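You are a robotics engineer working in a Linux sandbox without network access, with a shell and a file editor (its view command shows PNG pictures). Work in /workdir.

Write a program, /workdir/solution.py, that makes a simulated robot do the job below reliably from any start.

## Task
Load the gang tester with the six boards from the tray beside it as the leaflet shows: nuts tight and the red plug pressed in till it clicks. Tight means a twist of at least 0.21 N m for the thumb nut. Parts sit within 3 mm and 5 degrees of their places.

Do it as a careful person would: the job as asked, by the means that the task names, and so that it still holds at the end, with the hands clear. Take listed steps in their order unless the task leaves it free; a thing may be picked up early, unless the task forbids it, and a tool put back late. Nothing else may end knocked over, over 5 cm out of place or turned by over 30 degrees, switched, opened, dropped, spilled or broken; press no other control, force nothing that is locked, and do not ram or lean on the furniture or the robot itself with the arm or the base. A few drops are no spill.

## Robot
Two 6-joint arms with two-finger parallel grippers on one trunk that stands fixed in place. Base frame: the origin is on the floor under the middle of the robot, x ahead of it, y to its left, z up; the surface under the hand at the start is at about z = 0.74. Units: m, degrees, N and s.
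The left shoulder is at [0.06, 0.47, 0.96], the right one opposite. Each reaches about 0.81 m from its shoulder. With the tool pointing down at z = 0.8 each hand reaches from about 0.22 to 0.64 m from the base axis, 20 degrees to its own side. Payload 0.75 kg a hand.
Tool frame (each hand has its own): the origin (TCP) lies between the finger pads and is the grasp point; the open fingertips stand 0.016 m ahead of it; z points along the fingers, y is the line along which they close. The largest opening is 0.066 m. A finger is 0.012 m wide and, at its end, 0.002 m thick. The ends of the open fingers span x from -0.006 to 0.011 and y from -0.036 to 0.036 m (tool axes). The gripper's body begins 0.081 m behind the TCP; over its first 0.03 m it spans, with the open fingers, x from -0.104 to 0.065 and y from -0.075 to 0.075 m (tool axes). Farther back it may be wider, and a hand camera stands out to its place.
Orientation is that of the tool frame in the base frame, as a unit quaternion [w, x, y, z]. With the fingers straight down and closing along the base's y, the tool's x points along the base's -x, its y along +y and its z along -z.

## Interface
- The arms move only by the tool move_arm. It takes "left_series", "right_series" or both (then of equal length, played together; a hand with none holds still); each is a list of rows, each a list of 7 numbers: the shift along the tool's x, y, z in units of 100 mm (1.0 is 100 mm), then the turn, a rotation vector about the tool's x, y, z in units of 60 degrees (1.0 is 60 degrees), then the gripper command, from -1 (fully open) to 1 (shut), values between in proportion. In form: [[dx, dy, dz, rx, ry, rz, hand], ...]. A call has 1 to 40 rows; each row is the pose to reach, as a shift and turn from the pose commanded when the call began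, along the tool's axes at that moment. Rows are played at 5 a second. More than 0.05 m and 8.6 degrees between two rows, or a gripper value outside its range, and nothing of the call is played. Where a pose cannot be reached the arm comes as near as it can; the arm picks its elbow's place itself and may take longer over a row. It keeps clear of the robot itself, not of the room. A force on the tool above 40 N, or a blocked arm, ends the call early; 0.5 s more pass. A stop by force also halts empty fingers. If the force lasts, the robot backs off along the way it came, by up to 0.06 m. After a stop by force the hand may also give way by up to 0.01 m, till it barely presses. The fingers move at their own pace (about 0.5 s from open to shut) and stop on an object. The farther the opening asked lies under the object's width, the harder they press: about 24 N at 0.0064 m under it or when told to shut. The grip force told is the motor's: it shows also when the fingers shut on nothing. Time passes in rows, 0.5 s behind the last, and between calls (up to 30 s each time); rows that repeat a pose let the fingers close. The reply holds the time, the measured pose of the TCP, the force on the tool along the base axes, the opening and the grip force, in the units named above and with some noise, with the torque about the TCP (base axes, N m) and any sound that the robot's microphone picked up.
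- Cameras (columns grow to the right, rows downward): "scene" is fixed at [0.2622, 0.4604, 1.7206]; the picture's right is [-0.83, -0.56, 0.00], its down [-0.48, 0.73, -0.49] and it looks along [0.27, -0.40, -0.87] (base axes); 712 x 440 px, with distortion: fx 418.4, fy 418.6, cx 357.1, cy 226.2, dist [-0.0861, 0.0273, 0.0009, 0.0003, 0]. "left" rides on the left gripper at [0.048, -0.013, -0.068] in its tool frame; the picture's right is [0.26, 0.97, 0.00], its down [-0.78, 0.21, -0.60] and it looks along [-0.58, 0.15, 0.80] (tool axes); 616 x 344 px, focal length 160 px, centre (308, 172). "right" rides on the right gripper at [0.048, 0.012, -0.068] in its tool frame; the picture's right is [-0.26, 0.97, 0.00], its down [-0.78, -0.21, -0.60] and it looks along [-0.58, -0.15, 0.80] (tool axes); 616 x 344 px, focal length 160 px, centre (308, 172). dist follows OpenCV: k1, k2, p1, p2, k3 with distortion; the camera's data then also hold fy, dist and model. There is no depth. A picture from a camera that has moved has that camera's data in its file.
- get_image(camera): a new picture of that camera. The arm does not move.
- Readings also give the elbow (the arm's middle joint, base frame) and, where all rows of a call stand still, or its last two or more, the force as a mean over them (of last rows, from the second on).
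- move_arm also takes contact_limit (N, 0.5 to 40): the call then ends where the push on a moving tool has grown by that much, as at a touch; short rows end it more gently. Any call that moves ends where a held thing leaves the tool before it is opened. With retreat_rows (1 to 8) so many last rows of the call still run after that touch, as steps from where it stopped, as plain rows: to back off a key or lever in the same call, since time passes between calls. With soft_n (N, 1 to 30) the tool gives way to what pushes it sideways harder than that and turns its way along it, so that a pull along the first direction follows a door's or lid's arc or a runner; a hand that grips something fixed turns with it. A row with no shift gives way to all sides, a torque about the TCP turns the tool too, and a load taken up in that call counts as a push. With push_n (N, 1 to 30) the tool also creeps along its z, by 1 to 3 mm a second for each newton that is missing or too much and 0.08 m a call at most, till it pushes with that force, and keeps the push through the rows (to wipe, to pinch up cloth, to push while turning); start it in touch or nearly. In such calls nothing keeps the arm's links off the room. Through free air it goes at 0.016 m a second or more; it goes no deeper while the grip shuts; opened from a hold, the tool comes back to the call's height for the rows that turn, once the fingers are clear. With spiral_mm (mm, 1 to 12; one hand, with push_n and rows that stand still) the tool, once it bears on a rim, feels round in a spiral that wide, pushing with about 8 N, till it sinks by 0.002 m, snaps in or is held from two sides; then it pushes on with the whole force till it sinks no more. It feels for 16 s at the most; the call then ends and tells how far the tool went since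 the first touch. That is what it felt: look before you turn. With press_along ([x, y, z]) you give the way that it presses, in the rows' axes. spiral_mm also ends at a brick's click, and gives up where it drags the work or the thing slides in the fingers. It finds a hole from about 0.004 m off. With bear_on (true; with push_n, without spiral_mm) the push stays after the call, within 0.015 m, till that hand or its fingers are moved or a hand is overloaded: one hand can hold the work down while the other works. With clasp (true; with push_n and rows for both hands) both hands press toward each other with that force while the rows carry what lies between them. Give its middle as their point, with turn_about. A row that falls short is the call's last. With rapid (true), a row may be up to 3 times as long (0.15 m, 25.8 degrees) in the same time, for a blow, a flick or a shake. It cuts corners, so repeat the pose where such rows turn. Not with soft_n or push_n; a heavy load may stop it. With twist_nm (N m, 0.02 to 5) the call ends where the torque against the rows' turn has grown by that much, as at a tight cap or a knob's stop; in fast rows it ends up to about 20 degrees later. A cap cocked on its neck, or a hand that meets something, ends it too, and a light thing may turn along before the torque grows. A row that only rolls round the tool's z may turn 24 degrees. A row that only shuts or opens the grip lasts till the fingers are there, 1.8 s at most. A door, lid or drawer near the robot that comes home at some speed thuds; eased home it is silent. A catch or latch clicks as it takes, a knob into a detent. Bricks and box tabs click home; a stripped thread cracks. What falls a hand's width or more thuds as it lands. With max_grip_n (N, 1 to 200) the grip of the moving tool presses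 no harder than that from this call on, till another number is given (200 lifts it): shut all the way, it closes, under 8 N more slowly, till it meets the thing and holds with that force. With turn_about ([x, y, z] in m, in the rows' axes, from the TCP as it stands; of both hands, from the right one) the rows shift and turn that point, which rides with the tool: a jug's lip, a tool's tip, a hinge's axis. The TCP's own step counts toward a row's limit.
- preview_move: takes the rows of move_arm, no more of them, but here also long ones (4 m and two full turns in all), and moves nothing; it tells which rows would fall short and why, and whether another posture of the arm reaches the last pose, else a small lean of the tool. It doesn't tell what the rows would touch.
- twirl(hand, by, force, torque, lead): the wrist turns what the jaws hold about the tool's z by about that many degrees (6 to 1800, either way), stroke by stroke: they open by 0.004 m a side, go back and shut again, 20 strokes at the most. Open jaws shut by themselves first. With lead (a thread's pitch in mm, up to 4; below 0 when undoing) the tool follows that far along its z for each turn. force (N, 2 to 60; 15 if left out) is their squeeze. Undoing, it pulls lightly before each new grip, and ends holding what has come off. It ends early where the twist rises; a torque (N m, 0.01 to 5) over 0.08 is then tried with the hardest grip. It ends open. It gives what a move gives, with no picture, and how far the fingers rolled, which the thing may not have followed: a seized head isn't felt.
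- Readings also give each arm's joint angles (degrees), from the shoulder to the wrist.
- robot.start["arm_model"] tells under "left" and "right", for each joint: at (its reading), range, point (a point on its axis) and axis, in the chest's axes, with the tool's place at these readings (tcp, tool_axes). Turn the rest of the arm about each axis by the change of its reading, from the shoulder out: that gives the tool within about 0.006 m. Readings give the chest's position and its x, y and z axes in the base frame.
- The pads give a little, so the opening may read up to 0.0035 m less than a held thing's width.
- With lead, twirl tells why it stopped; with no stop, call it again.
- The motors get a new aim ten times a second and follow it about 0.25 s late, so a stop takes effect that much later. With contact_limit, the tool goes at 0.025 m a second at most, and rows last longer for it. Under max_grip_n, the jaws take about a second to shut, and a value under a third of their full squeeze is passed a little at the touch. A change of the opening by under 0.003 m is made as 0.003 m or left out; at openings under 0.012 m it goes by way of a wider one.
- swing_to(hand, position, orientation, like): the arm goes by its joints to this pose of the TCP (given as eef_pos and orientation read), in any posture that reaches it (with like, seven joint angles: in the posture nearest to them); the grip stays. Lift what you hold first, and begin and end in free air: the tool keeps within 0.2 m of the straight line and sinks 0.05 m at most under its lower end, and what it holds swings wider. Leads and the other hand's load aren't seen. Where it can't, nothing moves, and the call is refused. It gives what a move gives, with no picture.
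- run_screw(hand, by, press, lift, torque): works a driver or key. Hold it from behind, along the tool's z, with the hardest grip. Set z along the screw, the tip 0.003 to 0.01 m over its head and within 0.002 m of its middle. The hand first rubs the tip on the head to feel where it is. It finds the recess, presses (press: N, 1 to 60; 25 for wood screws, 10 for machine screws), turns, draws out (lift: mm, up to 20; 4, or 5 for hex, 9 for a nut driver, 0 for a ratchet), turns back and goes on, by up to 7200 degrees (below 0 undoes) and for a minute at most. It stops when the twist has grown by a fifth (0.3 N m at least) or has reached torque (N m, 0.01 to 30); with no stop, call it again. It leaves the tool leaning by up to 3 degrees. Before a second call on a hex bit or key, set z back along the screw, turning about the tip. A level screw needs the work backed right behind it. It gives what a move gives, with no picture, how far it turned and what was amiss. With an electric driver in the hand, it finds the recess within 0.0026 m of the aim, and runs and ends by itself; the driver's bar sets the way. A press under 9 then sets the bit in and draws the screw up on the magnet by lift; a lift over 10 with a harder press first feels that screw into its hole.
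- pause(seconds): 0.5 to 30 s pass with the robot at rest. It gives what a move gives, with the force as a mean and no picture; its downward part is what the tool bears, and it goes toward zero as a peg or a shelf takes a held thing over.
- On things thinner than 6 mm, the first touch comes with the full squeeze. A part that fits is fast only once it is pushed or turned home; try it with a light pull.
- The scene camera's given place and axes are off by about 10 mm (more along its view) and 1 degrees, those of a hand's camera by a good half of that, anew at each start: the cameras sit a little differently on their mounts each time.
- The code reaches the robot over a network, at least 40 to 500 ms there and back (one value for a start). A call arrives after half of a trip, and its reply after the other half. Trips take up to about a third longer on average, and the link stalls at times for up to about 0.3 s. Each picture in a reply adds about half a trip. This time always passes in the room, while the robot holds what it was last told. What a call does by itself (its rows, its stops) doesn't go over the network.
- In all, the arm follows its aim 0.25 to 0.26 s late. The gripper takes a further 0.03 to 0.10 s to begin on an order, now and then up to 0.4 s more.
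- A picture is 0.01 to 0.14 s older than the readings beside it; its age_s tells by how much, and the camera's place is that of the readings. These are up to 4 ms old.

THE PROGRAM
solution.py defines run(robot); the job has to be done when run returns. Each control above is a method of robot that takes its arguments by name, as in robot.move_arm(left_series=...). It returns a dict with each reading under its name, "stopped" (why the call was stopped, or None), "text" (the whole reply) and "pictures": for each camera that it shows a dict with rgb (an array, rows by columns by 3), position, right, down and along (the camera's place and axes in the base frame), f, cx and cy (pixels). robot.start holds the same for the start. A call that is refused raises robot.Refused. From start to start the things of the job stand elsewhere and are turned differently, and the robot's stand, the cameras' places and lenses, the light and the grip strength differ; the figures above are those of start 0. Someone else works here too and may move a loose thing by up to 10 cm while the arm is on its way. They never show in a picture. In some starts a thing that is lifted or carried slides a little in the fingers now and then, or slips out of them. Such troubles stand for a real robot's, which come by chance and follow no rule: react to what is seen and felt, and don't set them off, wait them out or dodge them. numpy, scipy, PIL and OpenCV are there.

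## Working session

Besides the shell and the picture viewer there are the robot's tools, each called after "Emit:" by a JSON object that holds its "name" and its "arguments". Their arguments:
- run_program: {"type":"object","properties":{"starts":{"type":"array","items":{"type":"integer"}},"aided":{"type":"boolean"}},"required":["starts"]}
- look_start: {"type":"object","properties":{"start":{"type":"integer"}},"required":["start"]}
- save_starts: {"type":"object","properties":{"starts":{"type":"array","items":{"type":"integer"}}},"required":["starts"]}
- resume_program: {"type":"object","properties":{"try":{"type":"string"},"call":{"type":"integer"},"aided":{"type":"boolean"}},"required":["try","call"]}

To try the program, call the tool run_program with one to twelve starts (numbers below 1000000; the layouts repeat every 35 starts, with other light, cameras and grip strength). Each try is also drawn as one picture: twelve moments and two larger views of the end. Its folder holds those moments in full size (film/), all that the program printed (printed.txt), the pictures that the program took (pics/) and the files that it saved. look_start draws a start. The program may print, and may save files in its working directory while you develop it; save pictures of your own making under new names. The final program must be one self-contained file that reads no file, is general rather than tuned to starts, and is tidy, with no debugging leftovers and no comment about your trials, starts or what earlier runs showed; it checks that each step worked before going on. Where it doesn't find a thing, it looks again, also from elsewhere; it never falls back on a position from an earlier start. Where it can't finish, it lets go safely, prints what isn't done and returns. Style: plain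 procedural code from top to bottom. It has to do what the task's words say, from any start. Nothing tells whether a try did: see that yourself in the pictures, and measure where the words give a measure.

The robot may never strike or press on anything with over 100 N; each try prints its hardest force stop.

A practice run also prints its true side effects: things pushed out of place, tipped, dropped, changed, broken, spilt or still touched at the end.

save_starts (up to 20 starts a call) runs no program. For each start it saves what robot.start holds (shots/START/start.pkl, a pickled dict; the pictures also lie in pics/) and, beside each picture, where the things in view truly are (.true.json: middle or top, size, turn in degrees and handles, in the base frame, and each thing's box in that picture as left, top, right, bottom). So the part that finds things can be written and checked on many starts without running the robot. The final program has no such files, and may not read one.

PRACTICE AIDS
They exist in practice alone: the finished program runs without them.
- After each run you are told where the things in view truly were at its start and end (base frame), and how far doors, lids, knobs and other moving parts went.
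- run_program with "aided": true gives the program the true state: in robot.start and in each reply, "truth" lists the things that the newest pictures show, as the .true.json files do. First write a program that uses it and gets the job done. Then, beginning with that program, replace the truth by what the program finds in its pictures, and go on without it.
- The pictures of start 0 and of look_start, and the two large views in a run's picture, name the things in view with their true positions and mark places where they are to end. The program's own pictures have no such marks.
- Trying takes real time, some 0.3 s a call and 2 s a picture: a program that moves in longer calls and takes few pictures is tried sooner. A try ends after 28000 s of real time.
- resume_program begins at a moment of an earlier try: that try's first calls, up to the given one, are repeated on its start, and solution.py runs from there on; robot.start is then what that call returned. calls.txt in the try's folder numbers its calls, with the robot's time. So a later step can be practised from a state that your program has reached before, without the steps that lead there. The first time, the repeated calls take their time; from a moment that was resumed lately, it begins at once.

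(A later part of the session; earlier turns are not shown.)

Emit:
{"name": "run_program", "arguments": {"starts": [25,26,27,28]}}

```text
start 25: the program ran to its end; ended at 2260 s after 1158 calls; force stops 0; side effects: none; picture: runs/039_start25/film.png
truly, at the start (base frame, m): untested board middle [0.603, 0.396, 0.777], turned -87.0 degrees; probe head middle [0.345, -0.232, 0.751], turned -83.0 degrees; untested board middle [0.607, 0.322, 0.777], turned -87.0 degrees; probe head middle [0.343, -0.322, 0.751], turned -114.0 degrees; untested board middle [0.611, 0.249, 0.777], turned -87.0 degrees; probe head middle [0.356, -0.438, 0.751], turned -113.0 degrees; untested board middle [0.499, 0.39, 0.777], turned -87.0 degrees; probe head middle [0.495, -0.25, 0.751], turned -79.0 degrees; untested board middle [0.503, 0.316, 0.777], turned -87.0 degrees; probe head middle [0.532, -0.345, 0.751], turned -95.0 degrees; untested board middle [0.507, 0.243, 0.777], turned -87.0 degrees; probe head middle [0.442, -0.457, 0.751], turned -88.0 degrees; clamp bar middle [0.645, -0.251, 0.746], turned -71.0 degrees; clamp bar middle [0.667, -0.317, 0.746], turned -100.0 degrees; clamp bar middle [0.704, -0.38, 0.746], turned -85.0 degrees; thumb nut middle [0.521, -0.483, 0.747], turned -67.0 degrees
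truly, at the end (base frame, m): untested board middle [0.491, 0.053, 0.797], turned 90.0 degrees; probe head middle [0.591, 0.052, 0.808], turned -90.0 degrees; untested board middle [0.491, -0.031, 0.797], turned 90.0 degrees; probe head middle [0.525, -0.031, 0.809], turned 92.0 degrees; untested board middle [0.624, -0.112, 0.797], turned -90.0 degrees; probe head middle [0.525, 0.051, 0.809], turned 91.0 degrees; untested board middle [0.491, -0.112, 0.797], turned 90.0 degrees; probe head middle [0.591, -0.112, 0.809], turned -90.0 degrees; untested board middle [0.624, -0.03, 0.797], turned -90.0 degrees; probe head middle [0.591, -0.03, 0.808], turned -90.0 degrees; untested board middle [0.624, 0.052, 0.797], turned -90.0 degrees; probe head middle [0.525, -0.113, 0.809], turned 92.0 degrees; clamp bar middle [0.559, 0.051, 0.822], turned -88.0 degrees; clamp bar middle [0.557, -0.031, 0.822], turned -88.0 degrees; clamp bar middle [0.557, -0.113, 0.822], turned -88.0 degrees; thumb nut middle [0.558, -0.03, 0.835], turned -77.0 degrees
a head is not where it was
stopped in row 5 (right hand): the held thing left the tool; the commanded pose is now the measured one
a bar does not show where it was let go
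done: boards, heads and bars seated, nuts tight, plug clicked in

start 26: the program ran to its end; ended at 2331 s after 1153 calls; force stops 0; side effects: none; picture: runs/039_start26/film.png
truly, at the start (base frame, m): untested board middle [0.505, 0.377, 0.777], turned -70.0 degrees; probe head middle [0.365, -0.236, 0.751], turned -118.0 degrees; untested board middle [0.531, 0.308, 0.777], turned -70.0 degrees; probe head middle [0.369, -0.34, 0.751], turned -88.0 degrees; untested board middle [0.556, 0.239, 0.777], turned -70.0 degrees; probe head middle [0.448, -0.427, 0.751], turned -72.0 degrees; untested board middle [0.407, 0.341, 0.777], turned -70.0 degrees; probe head middle [0.459, -0.304, 0.751], turned -62.0 degrees; untested board middle [0.433, 0.272, 0.777], turned -70.0 degrees; probe head middle [0.536, -0.31, 0.751], turned -84.0 degrees; untested board middle [0.459, 0.203, 0.777], turned -70.0 degrees; probe head middle [0.525, -0.428, 0.751], turned -74.0 degrees; clamp bar middle [0.656, -0.251, 0.746], turned -89.0 degrees; clamp bar middle [0.656, -0.306, 0.746], turned -87.0 degrees; clamp bar middle [0.64, -0.375, 0.746], turned -94.0 degrees; thumb nut middle [0.62, -0.424, 0.747], turned -79.0 degrees
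truly, at the end (base frame, m): untested board middle [0.491, -0.112, 0.797], turned 90.0 degrees; probe head middle [0.591, -0.03, 0.809], turned -90.0 degrees; untested board middle [0.624, -0.031, 0.797], turned -90.0 degrees; probe head middle [0.591, -0.112, 0.809], turned -90.0 degrees; untested board middle [0.624, 0.052, 0.797], turned -90.0 degrees; probe head middle [0.525, -0.113, 0.808], turned 92.0 degrees; untested board middle [0.492, 0.052, 0.797], turned 90.0 degrees; probe head middle [0.525, -0.031, 0.808], turned 92.0 degrees; untested board middle [0.493, -0.029, 0.797], turned 90.0 degrees; probe head middle [0.591, 0.052, 0.808], turned -90.0 degrees; untested board middle [0.624, -0.113, 0.797], turned -90.0 degrees; probe head middle [0.525, 0.052, 0.809], turned 90.0 degrees; clamp bar middle [0.557, -0.113, 0.822], turned -88.0 degrees; clamp bar middle [0.557, -0.031, 0.822], turned -88.0 degrees; clamp bar middle [0.559, 0.051, 0.822], turned 90.0 degrees; thumb nut middle [0.558, -0.03, 0.835], turned -122.0 degrees
stopped in row 31 (left hand): the held thing left the tool; the commanded pose is now the measured one
stopped in row 5 (right hand): the held thing left the tool; the commanded pose is now the measured one
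done: boards, heads and bars seated, nuts tight, plug clicked in

start 27: the program ran to its end; ended at 2193 s after 1059 calls; force stops 0; side effects: none; picture: runs/039_start27/film.png
truly, at the start (base frame, m): untested board middle [0.5, 0.39, 0.777], turned -68.0 degrees; probe head middle [0.464, -0.272, 0.751], turned -86.0 degrees; untested board middle [0.527, 0.321, 0.777], turned -68.0 degrees; probe head middle [0.384, -0.354, 0.751], turned -102.0 degrees; untested board middle [0.554, 0.253, 0.777], turned -68.0 degrees; probe head middle [0.465, -0.407, 0.751], turned -93.0 degrees; untested board middle [0.403, 0.351, 0.777], turned -68.0 degrees; probe head middle [0.541, -0.269, 0.751], turned -105.0 degrees; untested board middle [0.43, 0.283, 0.777], turned -68.0 degrees; probe head middle [0.511, -0.341, 0.751], turned -79.0 degrees; untested board middle [0.457, 0.214, 0.777], turned -68.0 degrees; probe head middle [0.542, -0.419, 0.751], turned -107.0 degrees; clamp bar middle [0.646, -0.248, 0.746], turned -99.0 degrees; clamp bar middle [0.659, -0.303, 0.746], turned -87.0 degrees; clamp bar middle [0.659, -0.382, 0.746], turned -86.0 degrees; thumb nut middle [0.732, -0.453, 0.747], turned -75.0 degrees
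truly, at the end (base frame, m): untested board middle [0.492, 0.052, 0.797], turned 90.0 degrees; probe head middle [0.591, -0.03, 0.808], turned -90.0 degrees; untested board middle [0.492, -0.029, 0.797], turned 90.0 degrees; probe head middle [0.525, -0.113, 0.809], turned 92.0 degrees; untested board middle [0.625, -0.111, 0.797], turned -90.0 degrees; probe head middle [0.591, -0.112, 0.809], turned -90.0 degrees; untested board middle [0.625, 0.052, 0.797], turned -90.0 degrees; probe head middle [0.591, 0.052, 0.809], turned -90.0 degrees; untested board middle [0.624, -0.03, 0.797], turned -89.0 degrees; probe head middle [0.525, -0.031, 0.809], turned 92.0 degrees; untested board middle [0.491, -0.112, 0.797], turned 90.0 degrees; probe head middle [0.525, 0.051, 0.808], turned 91.0 degrees; clamp bar middle [0.557, -0.113, 0.822], turned 91.0 degrees; clamp bar middle [0.557, -0.031, 0.822], turned -88.0 degrees; clamp bar middle [0.559, 0.051, 0.822], turned 91.0 degrees; thumb nut middle [0.558, -0.03, 0.835], turned -99.0 degrees
done: boards, heads and bars seated, nuts tight, plug clicked in

start 28: the program ran to its end; ended at 2450 s after 1077 calls; force stops 0; side effects: none; picture: runs/039_start28/film.png
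truly, at the start (base frame, m): untested board middle [0.588, 0.374, 0.777], turned -78.0 degrees; probe head middle [0.375, -0.245, 0.751], turned -122.0 degrees; untested board middle [0.604, 0.302, 0.777], turned -78.0 degrees; probe head middle [0.461, -0.278, 0.751], turned -92.0 degrees; untested board middle [0.62, 0.23, 0.777], turned -78.0 degrees; probe head middle [0.341, -0.394, 0.751], turned -75.0 degrees; untested board middle [0.487, 0.351, 0.777], turned -78.0 degrees; probe head middle [0.542, -0.281, 0.751], turned -109.0 degrees; untested board middle [0.503, 0.279, 0.777], turned -78.0 degrees; probe head middle [0.457, -0.369, 0.751], turned -112.0 degrees; untested board middle [0.518, 0.207, 0.777], turned -78.0 degrees; probe head middle [0.547, -0.376, 0.751], turned -101.0 degrees; clamp bar middle [0.661, -0.262, 0.746], turned -93.0 degrees; clamp bar middle [0.678, -0.324, 0.746], turned -81.0 degrees; clamp bar middle [0.667, -0.382, 0.746], turned -78.0 degrees; thumb nut middle [0.732, -0.447, 0.747], turned -79.0 degrees
truly, at the end (base frame, m): untested board middle [0.492, 0.053, 0.797], turned 90.0 degrees; probe head middle [0.525, -0.031, 0.809], turned 92.0 degrees; untested board middle [0.492, -0.03, 0.797], turned 90.0 degrees; probe head middle [0.591, -0.03, 0.808], turned -90.0 degrees; untested board middle [0.491, -0.112, 0.797], turned 90.0 degrees; probe head middle [0.525, -0.113, 0.809], turned 91.0 degrees; untested board middle [0.625, 0.052, 0.797], turned -90.0 degrees; probe head middle [0.526, 0.051, 0.808], turned 91.0 degrees; untested board middle [0.624, -0.03, 0.797], turned -89.0 degrees; probe head middle [0.591, 0.052, 0.809], turned -90.0 degrees; untested board middle [0.625, -0.112, 0.797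], turned -90.0 degrees; probe head middle [0.591, -0.112, 0.808], turned -90.0 degrees; clamp bar middle [0.557, -0.031, 0.822], turned -88.0 degrees; clamp bar middle [0.559, 0.052, 0.822], turned 91.0 degrees; clamp bar middle [0.557, -0.113, 0.822], turned -89.0 degrees; thumb nut middle [0.558, 0.052, 0.835], turned -23.0 degrees
a plug is not where it was
done: boards, heads and bars seated, nuts tight, plug clicked in
```

```bash
cd /workdir; head -5 runs/039_start25/calls.txt | cut -c1-200; for r in 25 26; do grep -n -B6 -A3 -i "left the tool" runs/039_start$r/calls.txt | cut -c1-170; echo; done; python - <<'E'
import cv2,glob,numpy as np
ims=[cv2.imread(f)[600:] for f in sorted(glob.glob('/workdir/runs/039_*/film.png'))]
print([i.shape for i in ims])
E
ls runs/039_start25 runs/039_start25/pics | head -20; ls runs/039_start25/pics | wc -l
```

```text
1 0.8 s swing_to
2 1.7 s swing_to
3 7.0 s move_arm
4 13.6 s move_arm
5 13.7 s get_image


[(400, 1280, 3), (400, 1280, 3), (400, 1280, 3), (400, 1280, 3)]
runs/039_start25:
calls.txt
film
film.png
pics
printed.txt
solution.py

runs/039_start25/pics:
000_left.json
000_left.png
000_right.json
000_right.png
000_scene.json
000_scene.png
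007_right.json
007_right.png
009_right.json
009_right.png
012_right.json
558
```

View /workdir/runs/039_start25/film.png

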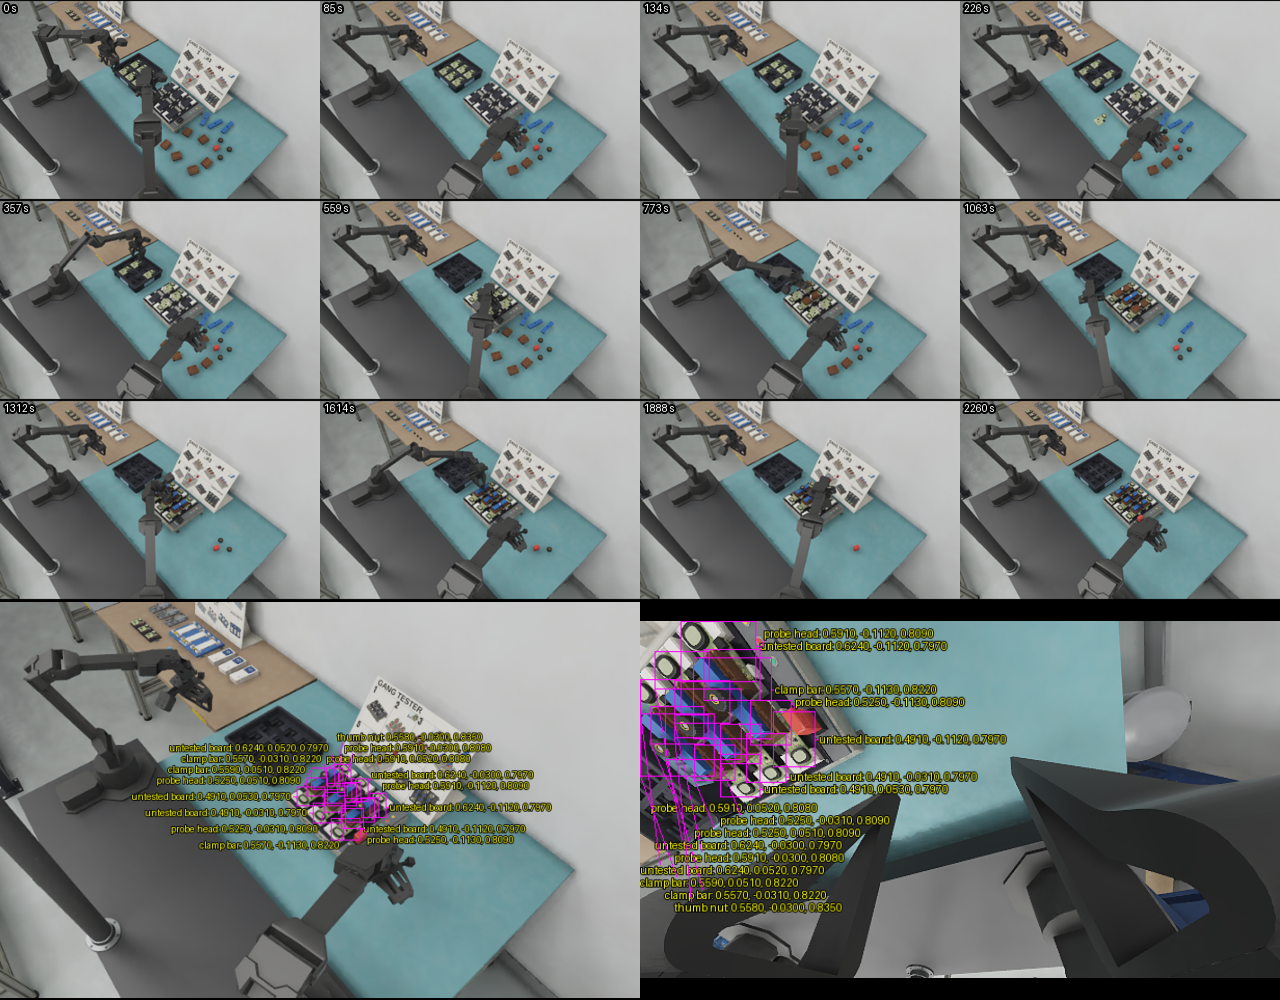

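```bash
cd /workdir; ls; md5sum solution.py; wc -l solution.py; ls runs | tail -8; ls runs/039_start26 runs/039_start26/film
```

```text
__pycache__
dev
mk.sh
pics
runs
shots
solution.py
src
start0
v
66954e80edabc0959f9a39261d6c4478  solution.py
1801 solution.py
038_start53
038_start54
038_start55
038_start56
039_start25
039_start26
039_start27
039_start28
runs/039_start26:
calls.txt
film
film.png
pics
printed.txt
solution.py

runs/039_start26/film:
00_0s.png
01_87s.png
02_132s.png
03_220s.png
04_362s.png
05_558s.png
06_782s.png
07_1076s.png
08_1325s.png
09_1629s.png
10_1905s.png
11_2331s.png
```

Emit:
{"name": "run_program", "arguments": {"starts": [29,30,31,32,33,34]}}

```text
start 29: the program ran to its end; ended at 2086 s after 1126 calls; force stops 0; side effects: none; picture: runs/040_start29/film.png
truly, at the start (base frame, m): untested board middle [0.561, 0.36, 0.777], turned -80.0 degrees; probe head middle [0.372, -0.215, 0.751], turned -72.0 degrees; untested board middle [0.573, 0.287, 0.777], turned -80.0 degrees; probe head middle [0.38, -0.315, 0.751], turned -122.0 degrees; untested board middle [0.586, 0.215, 0.777], turned -80.0 degrees; probe head middle [0.476, -0.429, 0.751], turned -78.0 degrees; untested board middle [0.459, 0.343, 0.777], turned -80.0 degrees; probe head middle [0.528, -0.25, 0.751], turned -82.0 degrees; untested board middle [0.471, 0.27, 0.777], turned -80.0 degrees; probe head middle [0.53, -0.338, 0.751], turned -86.0 degrees; untested board middle [0.483, 0.197, 0.777], turned -80.0 degrees; probe head middle [0.558, -0.4, 0.751], turned -88.0 degrees; clamp bar middle [0.652, -0.27, 0.746], turned -82.0 degrees; clamp bar middle [0.659, -0.328, 0.746], turned -99.0 degrees; clamp bar middle [0.665, -0.38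, 0.746], turned -95.0 degrees; thumb nut middle [0.627, -0.432, 0.747], turned -98.0 degrees
truly, at the end (base frame, m): untested board middle [0.624, -0.113, 0.797], turned -90.0 degrees; probe head middle [0.591, 0.052, 0.808], turned -90.0 degrees; untested board middle [0.492, -0.03, 0.797], turned 90.0 degrees; probe head middle [0.591, -0.03, 0.809], turned -90.0 degrees; untested board middle [0.624, 0.052, 0.797], turned -90.0 degrees; probe head middle [0.525, -0.031, 0.809], turned 92.0 degrees; untested board middle [0.492, 0.052, 0.797], turned 90.0 degrees; probe head middle [0.525, -0.113, 0.809], turned 91.0 degrees; untested board middle [0.624, -0.03, 0.797], turned -90.0 degrees; probe head middle [0.591, -0.112, 0.808], turned -90.0 degrees; untested board middle [0.491, -0.113, 0.797], turned 90.0 degrees; probe head middle [0.525, 0.051, 0.809], turned 91.0 degrees; clamp bar middle [0.557, -0.031, 0.822], turned -88.0 degrees; clamp bar middle [0.559, 0.052, 0.822], turned 91.0 degrees; clamp bar middle [0.558, -0.113, 0.822], turned -89.0 degrees; thumb nut middle [0.558, -0.03, 0.835], turned -90.0 degrees
stopped in row 5 (right hand): the held thing left the tool; the commanded pose is now the measured one
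stopped in row 16 (left hand): the held thing left the tool; the commanded pose is now the measured one
done: boards, heads and bars seated, nuts tight, plug clicked in

start 30: the program ran to its end; ended at 2654 s after 1264 calls; force stops 0; side effects: none; picture: runs/040_start30/film.png
truly, at the start (base frame, m): untested board middle [0.562, 0.346, 0.777], turned -115.0 degrees; probe head middle [0.401, -0.239, 0.751], turned -111.0 degrees; untested board middle [0.53, 0.279, 0.777], turned -115.0 degrees; probe head middle [0.416, -0.326, 0.751], turned -102.0 degrees; untested board middle [0.499, 0.213, 0.777], turned -115.0 degrees; probe head middle [0.431, -0.436, 0.751], turned -57.0 degrees; untested board middle [0.468, 0.39, 0.777], turned -115.0 degrees; probe head middle [0.499, -0.26, 0.751], turned -67.0 degrees; untested board middle [0.436, 0.324, 0.777], turned -115.0 degrees; probe head middle [0.527, -0.35, 0.751], turned -53.0 degrees; untested board middle [0.405, 0.257, 0.777], turned -115.0 degrees; probe head middle [0.522, -0.436, 0.751], turned -101.0 degrees; clamp bar middle [0.665, -0.236, 0.746], turned -79.0 degrees; clamp bar middle [0.657, -0.328, 0.746], turned -83.0 degrees; clamp bar middle [0.697, -0.376, 0.746], turned -92.0 degrees; thumb nut middle [0.599, -0.379, 0.747], turned -80.0 degrees
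truly, at the end (base frame, m): untested board middle [0.623, -0.113, 0.797], turned -90.0 degrees; probe head middle [0.591, -0.03, 0.809], turned -90.0 degrees; untested board middle [0.492, -0.03, 0.797], turned 90.0 degrees; probe head middle [0.591, 0.052, 0.809], turned -90.0 degrees; untested board middle [0.625, 0.052, 0.797], turned -90.0 degrees; probe head middle [0.525, 0.051, 0.808], turned 91.0 degrees; untested board middle [0.491, 0.053, 0.797], turned 90.0 degrees; probe head middle [0.525, -0.113, 0.809], turned 92.0 degrees; untested board middle [0.624, -0.03, 0.797], turned -90.0 degrees; probe head middle [0.525, -0.031, 0.808], turned 92.0 degrees; untested board middle [0.491, -0.112, 0.797], turned 90.0 degrees; probe head middle [0.591, -0.112, 0.809], turned -90.0 degrees; clamp bar middle [0.557, -0.113, 0.822], turned -88.0 degrees; clamp bar middle [0.559, 0.051, 0.822], turned 91.0 degrees; clamp bar middle [0.557, -0.031, 0.822], turned -88.0 degrees; thumb nut middle [0.558, -0.03, 0.835], turned -121.0 degrees
a board is not where it was
stopped in row 5 (right hand): the held thing left the tool; the commanded pose is now the measured one
a head has slid too far in the fingers
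a head has slid too far in the fingers
no room to take a bar
done: boards, heads and bars seated, nuts tight, plug clicked in

start 31: the program ran to its end; ended at 1986 s after 1073 calls; force stops 0; side effects: none; picture: runs/040_start31/film.png
truly, at the start (base frame, m): untested board middle [0.535, 0.359, 0.777], turned -95.0 degrees; probe head middle [0.46, -0.278, 0.751], turned -76.0 degrees; untested board middle [0.528, 0.286, 0.777], turned -95.0 degrees; probe head middle [0.362, -0.35, 0.751], turned -71.0 degrees; untested board middle [0.521, 0.212, 0.777], turned -95.0 degrees; probe head middle [0.374, -0.427, 0.751], turned -114.0 degrees; untested board middle [0.431, 0.369, 0.777], turned -95.0 degrees; probe head middle [0.549, -0.286, 0.751], turned -93.0 degrees; untested board middle [0.424, 0.295, 0.777], turned -95.0 degrees; probe head middle [0.53, -0.355, 0.751], turned -86.0 degrees; untested board middle [0.418, 0.222, 0.777], turned -95.0 degrees; probe head middle [0.503, -0.433, 0.751], turned -82.0 degrees; clamp bar middle [0.667, -0.271, 0.746], turned -88.0 degrees; clamp bar middle [0.681, -0.325, 0.746], turned -92.0 degrees; clamp bar middle [0.648, -0.367, 0.746], turned -90.0 degrees; thumb nut middle [0.616, -0.416, 0.747], turned -94.0 degrees
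truly, at the end (base frame, m): untested board middle [0.491, 0.053, 0.797], turned 90.0 degrees; probe head middle [0.525, -0.113, 0.809], turned 92.0 degrees; untested board middle [0.492, -0.029, 0.797], turned 90.0 degrees; probe head middle [0.525, -0.031, 0.808], turned 91.0 degrees; untested board middle [0.623, -0.113, 0.797], turned -90.0 degrees; probe head middle [0.591, -0.112, 0.808], turned -90.0 degrees; untested board middle [0.624, 0.052, 0.797], turned -90.0 degrees; probe head middle [0.591, -0.03, 0.809], turned -91.0 degrees; untested board middle [0.625, -0.03, 0.797], turned -90.0 degrees; probe head middle [0.525, 0.052, 0.808], turned 90.0 degrees; untested board middle [0.491, -0.112, 0.797], turned 90.0 degrees; probe head middle [0.591, 0.052, 0.809], turned -90.0 degrees; clamp bar middle [0.557, -0.031, 0.822], turned -89.0 degrees; clamp bar middle [0.559, 0.052, 0.822], turned 91.0 degrees; clamp bar middle [0.557, -0.113, 0.822], turned -89.0 degrees; thumb nut middle [0.558, -0.112, 0.835], turned 34.0 degrees
stopped in row 6 (left hand): the held thing left the tool; the commanded pose is now the measured one
done: boards, heads and bars seated, nuts tight, plug clicked in

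start 32: the program ran to its end; ended at 2344 s after 1218 calls; force stops 0; side effects: none; picture: runs/040_start32/film.png
truly, at the start (base frame, m): untested board middle [0.569, 0.35, 0.777], turned -96.0 degrees; probe head middle [0.374, -0.265, 0.751], turned -119.0 degrees; untested board middle [0.561, 0.276, 0.777], turned -96.0 degrees; probe head middle [0.47, -0.305, 0.751], turned -124.0 degrees; untested board middle [0.553, 0.203, 0.777], turned -96.0 degrees; probe head middle [0.411, -0.432, 0.751], turned -122.0 degrees; untested board middle [0.466, 0.361, 0.777], turned -96.0 degrees; probe head middle [0.553, -0.275, 0.751], turned -90.0 degrees; untested board middle [0.458, 0.288, 0.777], turned -96.0 degrees; probe head middle [0.553, -0.357, 0.751], turned -85.0 degrees; untested board middle [0.45, 0.214, 0.777], turned -96.0 degrees; probe head middle [0.546, -0.422, 0.751], turned -81.0 degrees; clamp bar middle [0.654, -0.278, 0.746], turned -87.0 degrees; clamp bar middle [0.653, -0.32, 0.746], turned -90.0 degrees; clamp bar middle [0.711, -0.391, 0.746], turned -92.0 degrees; thumb nut middle [0.624, -0.373, 0.747], turned -79.0 degrees
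truly, at the end (base frame, m): untested board middle [0.625, 0.052, 0.797], turned -90.0 degrees; probe head middle [0.525, -0.113, 0.808], turned 92.0 degrees; untested board middle [0.492, -0.03, 0.797], turned 90.0 degrees; probe head middle [0.525, -0.031, 0.809], turned 91.0 degrees; untested board middle [0.491, -0.113, 0.797], turned 90.0 degrees; probe head middle [0.591, -0.03, 0.808], turned -89.0 degrees; untested board middle [0.491, 0.052, 0.797], turned 90.0 degrees; probe head middle [0.526, 0.052, 0.809], turned 90.0 degrees; untested board middle [0.624, -0.031, 0.797], turned -90.0 degrees; probe head middle [0.591, -0.112, 0.809], turned -90.0 degrees; untested board middle [0.624, -0.113, 0.797], turned -90.0 degrees; probe head middle [0.591, 0.052, 0.808], turned -90.0 degrees; clamp bar middle [0.557, -0.113, 0.822], turned -88.0 degrees; clamp bar middle [0.559, 0.052, 0.822], turned -89.0 degrees; clamp bar middle [0.557, -0.031, 0.822], turned -89.0 degrees; thumb nut middle [0.558, -0.03, 0.835], turned -81.0 degrees
a board is not where it was
a board is not where it was
stopped in row 15 (left hand): the held thing left the tool; the commanded pose is now the measured one
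stopped in row 4 (left hand): the held thing left the tool; the commanded pose is now the measured one
stopped in row 21 (right hand): the held thing left the tool; the commanded pose is now the measured one
a head has slid too far in the fingers
done: boards, heads and bars seated, nuts tight, plug clicked in

start 33: the program ran to its end; ended at 2032 s after 1091 calls; force stops 0; side effects: none; picture: runs/040_start33/film.png
truly, at the start (base frame, m): untested board middle [0.614, 0.393, 0.777], turned -92.0 degrees; probe head middle [0.384, -0.229, 0.751], turned -80.0 degrees; untested board middle [0.61, 0.32, 0.777], turned -92.0 degrees; probe head middle [0.465, -0.3, 0.751], turned -60.0 degrees; untested board middle [0.607, 0.246, 0.777], turned -92.0 degrees; probe head middle [0.327, -0.314, 0.751], turned -88.0 degrees; untested board middle [0.51, 0.398, 0.777], turned -92.0 degrees; probe head middle [0.551, -0.275, 0.751], turned -91.0 degrees; untested board middle [0.506, 0.324, 0.777], turned -92.0 degrees; probe head middle [0.544, -0.352, 0.751], turned -79.0 degrees; untested board middle [0.503, 0.251, 0.777], turned -92.0 degrees; probe head middle [0.457, -0.388, 0.751], turned -114.0 degrees; clamp bar middle [0.642, -0.252, 0.746], turned -91.0 degrees; clamp bar middle [0.645, -0.328, 0.746], turned -86.0 degrees; clamp bar middle [0.681, -0.39, 0.746], turned -92.0 degrees; thumb nut middle [0.557, -0.422, 0.747], turned -75.0 degrees
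truly, at the end (base frame, m): untested board middle [0.623, -0.113, 0.797], turned -90.0 degrees; probe head middle [0.591, -0.03, 0.808], turned -90.0 degrees; untested board middle [0.491, -0.03, 0.797], turned 90.0 degrees; probe head middle [0.525, -0.113, 0.809], turned 92.0 degrees; untested board middle [0.492, -0.112, 0.797], turned 90.0 degrees; probe head middle [0.525, -0.031, 0.809], turned 92.0 degrees; untested board middle [0.491, 0.053, 0.797], turned 90.0 degrees; probe head middle [0.591, -0.112, 0.808], turned -90.0 degrees; untested board middle [0.624, -0.03, 0.797], turned -90.0 degrees; probe head middle [0.526, 0.052, 0.809], turned 90.0 degrees; untested board middle [0.624, 0.051, 0.797], turned -90.0 degrees; probe head middle [0.591, 0.052, 0.809], turned -89.0 degrees; clamp bar middle [0.559, 0.052, 0.822], turned 91.0 degrees; clamp bar middle [0.557, -0.113, 0.822], turned -88.0 degrees; clamp bar middle [0.557, -0.031, 0.822], turned -88.0 degrees; thumb nut middle [0.558, -0.03, 0.835], turned -88.0 degrees
done: boards, heads and bars seated, nuts tight, plug clicked in

start 34: the program ran to its end; ended at 2234 s after 1118 calls; force stops 0; side effects: none; picture: runs/040_start34/film.png
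truly, at the start (base frame, m): untested board middle [0.597, 0.351, 0.777], turned -113.0 degrees; probe head middle [0.338, -0.147, 0.751], turned -119.0 degrees; untested board middle [0.568, 0.283, 0.777], turned -113.0 degrees; probe head middle [0.383, -0.284, 0.751], turned -75.0 degrees; untested board middle [0.54, 0.216, 0.777], turned -113.0 degrees; probe head middle [0.383, -0.356, 0.751], turned -104.0 degrees; untested board middle [0.501, 0.392, 0.777], turned -113.0 degrees; probe head middle [0.472, -0.295, 0.751], turned -74.0 degrees; untested board middle [0.472, 0.324, 0.777], turned -113.0 degrees; probe head middle [0.561, -0.327, 0.751], turned -83.0 degrees; untested board middle [0.444, 0.256, 0.777], turned -113.0 degrees; probe head middle [0.482, -0.366, 0.751], turned -97.0 degrees; clamp bar middle [0.644, -0.27, 0.746], turned -86.0 degrees; clamp bar middle [0.655, -0.32, 0.746], turned -89.0 degrees; clamp bar middle [0.663, -0.376, 0.746], turned -109.0 degrees; thumb nut middle [0.616, -0.442, 0.747], turned -111.0 degrees
truly, at the end (base frame, m): untested board middle [0.624, 0.051, 0.797], turned -90.0 degrees; probe head middle [0.591, 0.052, 0.808], turned -89.0 degrees; untested board middle [0.493, -0.029, 0.797], turned 90.0 degrees; probe head middle [0.526, -0.03, 0.809], turned 90.0 degrees; untested board middle [0.491, -0.113, 0.797], turned 90.0 degrees; probe head middle [0.525, 0.051, 0.809], turned 91.0 degrees; untested board middle [0.492, 0.053, 0.797], turned 90.0 degrees; probe head middle [0.525, -0.113, 0.808], turned 92.0 degrees; untested board middle [0.624, -0.03, 0.797], turned -90.0 degrees; probe head middle [0.591, -0.112, 0.809], turned -90.0 degrees; untested board middle [0.624, -0.113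, 0.797], turned -90.0 degrees; probe head middle [0.59, -0.03, 0.809], turned -90.0 degrees; clamp bar middle [0.557, -0.113, 0.822], turned -88.0 degrees; clamp bar middle [0.558, -0.03, 0.822], turned -90.0 degrees; clamp bar middle [0.559, 0.052, 0.822], turned 92.0 degrees; thumb nut middle [0.558, -0.03, 0.835], turned -41.0 degrees
a board is not where it was
done: boards, heads and bars seated, nuts tight, plug clicked in
```

```bash
cd /workdir; python3 - <<'E'
from PIL import Image
import glob
for d in sorted(glob.glob('runs/039_*')+glob.glob('runs/040_*')):
    f=Image.open(d+'/film.png'); e=Image.open(sorted(glob.glob(d+'/film/11_*'))[0])
    p=sorted(glob.glob(d+'/pics/*.png'))
    print(d,f.size,e.size,len(p),[x.split('/')[-1] for x in p[-6:]])
E
tail -25 runs/040_start30/calls.txt | cut -c1-260
```

```text
runs/039_start25 (1280, 1000) (640, 400) 279 ['883_left.png', '885_left.png', '917_left.png', '949_left.png', '981_left.png', '993_left.png']
runs/039_start26 (1280, 1000) (640, 400) 263 ['909_right.png', '913_right.png', '919_left.png', '921_left.png', '953_left.png', '985_left.png']
runs/039_start27 (1280, 1000) (640, 400) 235 ['963_right.png', '965_right.png', '967_right.png', '971_right.png', '974_right.png', '976_right.png']
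runs/039_start28 (1280, 1000) (640, 400) 241 ['967_right.png', '969_right.png', '971_right.png', '975_right.png', '978_right.png', '980_right.png']
runs/040_start29 (1280, 1000) (640, 400) 253 ['887_left.png', '889_left.png', '921_left.png', '953_left.png', '984_left.png', '997_left.png']
runs/040_start30 (1280, 1000) (640, 400) 298 ['877_right.png', '879_right.png', '911_right.png', '943_right.png', '975_right.png', '997_right.png']
runs/040_start31 (1280, 1000) (640, 400) 242 ['985_right.png', '987_right.png', '989_right.png', '993_right.png', '996_right.png', '998_right.png']
runs/040_start32 (1280, 1000) (640, 400) 286 ['976_right.png', '978_right.png', '980_right.png', '984_right.png', '990_left.png', '992_left.png']
runs/040_start33 (1280, 1000) (640, 400) 242 ['978_left.png', '986_right.png', '988_right.png', '993_right.png', '996_right.png', '998_right.png']
runs/040_start34 (1280, 1000) (640, 400) 249 ['879_left.png', '910_left.png', '942_left.png', '974_left.png', '991_left.png', '998_left.png']
1240 2616.2 s move_arm
1241 2616.4 s get_image
1242 2618.4 s move_arm
1243 2619.6 s move_arm
1244 2621.0 s move_arm
1245 2622.7 s move_arm
1246 2623.0 s get_image
1247 2624.2 s swing_to
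1248 2630.3 s move_arm
1249 2630.6 s get_image
1250 2632.7 s move_arm
1251 2633.1 s get_image
1252 2635.9 s move_arm
1253 2636.1 s get_image
1254 2639.4 s move_arm
1255 2639.7 s get_image
1256 2641.8 s move_arm
1257 2643.0 s move_arm
1258 2644.1 s move_arm
1259 2645.3 s move_arm
1260 2646.5 s move_arm
1261 2648.2 s move_arm
1262 2648.5 s get_image
1263 2650.1 s swing_to
1264 2653.6 s move_arm
```

View /workdir/runs/040_start30/film.png

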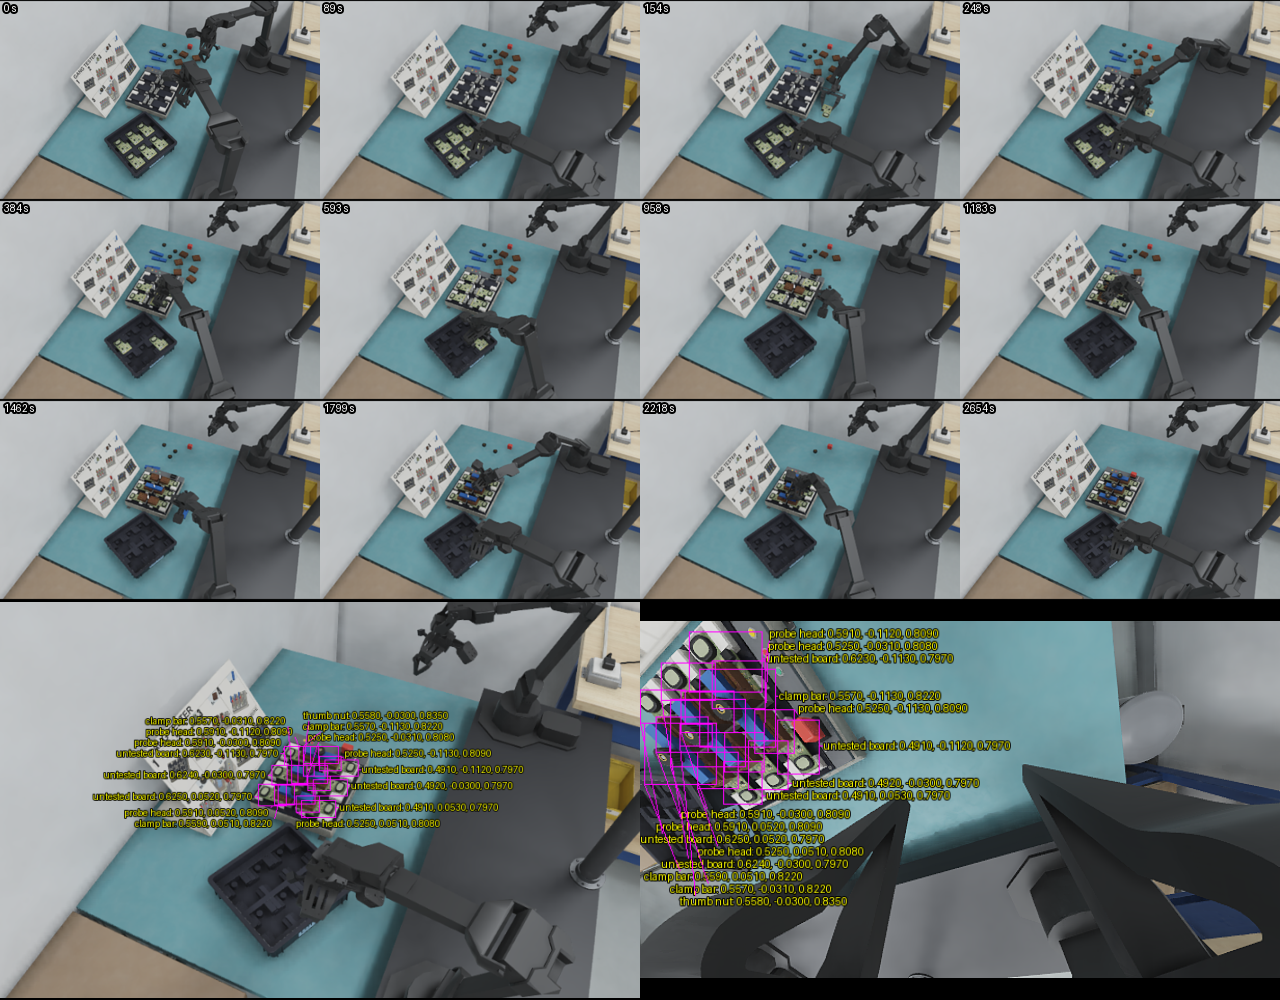

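```bash
cd /workdir; python3 - <<'E'
from PIL import Image, ImageDraw
import glob, json, numpy as np
ds=sorted(glob.glob('runs/039_*')+glob.glob('runs/040_*'))
W,H=400,330
M=Image.new('RGB',(4*W,3*H))
for i,d in enumerate(ds):
    p=sorted(glob.glob(d+'/pics/*.png'),key=lambda x:int(x.split('/')[-1].split('_')[0]))
    print(d,[x.split('/')[-1] for x in p[-5:]])
    e=Image.open(sorted(glob.glob(d+'/film/11_*'))[0]).convert('RGB')
    c=e.crop((225,110,405,258)).resize((W,H),Image.LANCZOS)
    ImageDraw.Draw(c).text((4,4),d[-7:],fill=(255,0,0))
    M.paste(c,((i%4)*W,(i//4)*H))
M.save('v/end_scene.png')
M=Image.new('RGB',(3*616,4*344))
for i,d in enumerate(ds):
    p=sorted(glob.glob(d+'/pics/*.png'),key=lambda x:int(x.split('/')[-1].split('_')[0]))
    c=Image.open(p[-1]).convert('RGB').resize((616,344))
    ImageDraw.Draw(c).text((4,4),d[-7:]+' '+p[-1].split('/')[-1],fill=(255,0,0))
    M.paste(c,((i%3)*616,(i//3)*344))
M.save('v/end_hand.png')
E
```

```text
runs/039_start25 ['1210_right.png', '1212_right.png', '1214_right.png', '1216_right.png', '1220_right.png']
runs/039_start26 ['1200_right.png', '1204_right.png', '1206_right.png', '1208_right.png', '1215_right.png']
runs/039_start27 ['1107_right.png', '1109_right.png', '1111_right.png', '1113_right.png', '1120_right.png']
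runs/039_start28 ['1128_right.png', '1130_right.png', '1132_right.png', '1134_right.png', '1140_right.png']
runs/040_start29 ['1173_right.png', '1175_right.png', '1177_right.png', '1179_right.png', '1186_right.png']
runs/040_start30 ['1317_right.png', '1319_right.png', '1321_right.png', '1323_right.png', '1330_right.png']
runs/040_start31 ['1120_right.png', '1123_right.png', '1125_right.png', '1127_right.png', '1134_right.png']
runs/040_start32 ['1269_right.png', '1272_right.png', '1274_right.png', '1276_right.png', '1283_right.png']
runs/040_start33 ['1140_right.png', '1142_right.png', '1144_right.png', '1146_right.png', '1152_right.png']
runs/040_start34 ['1166_right.png', '1168_right.png', '1170_right.png', '1172_right.png', '1179_right.png']
```

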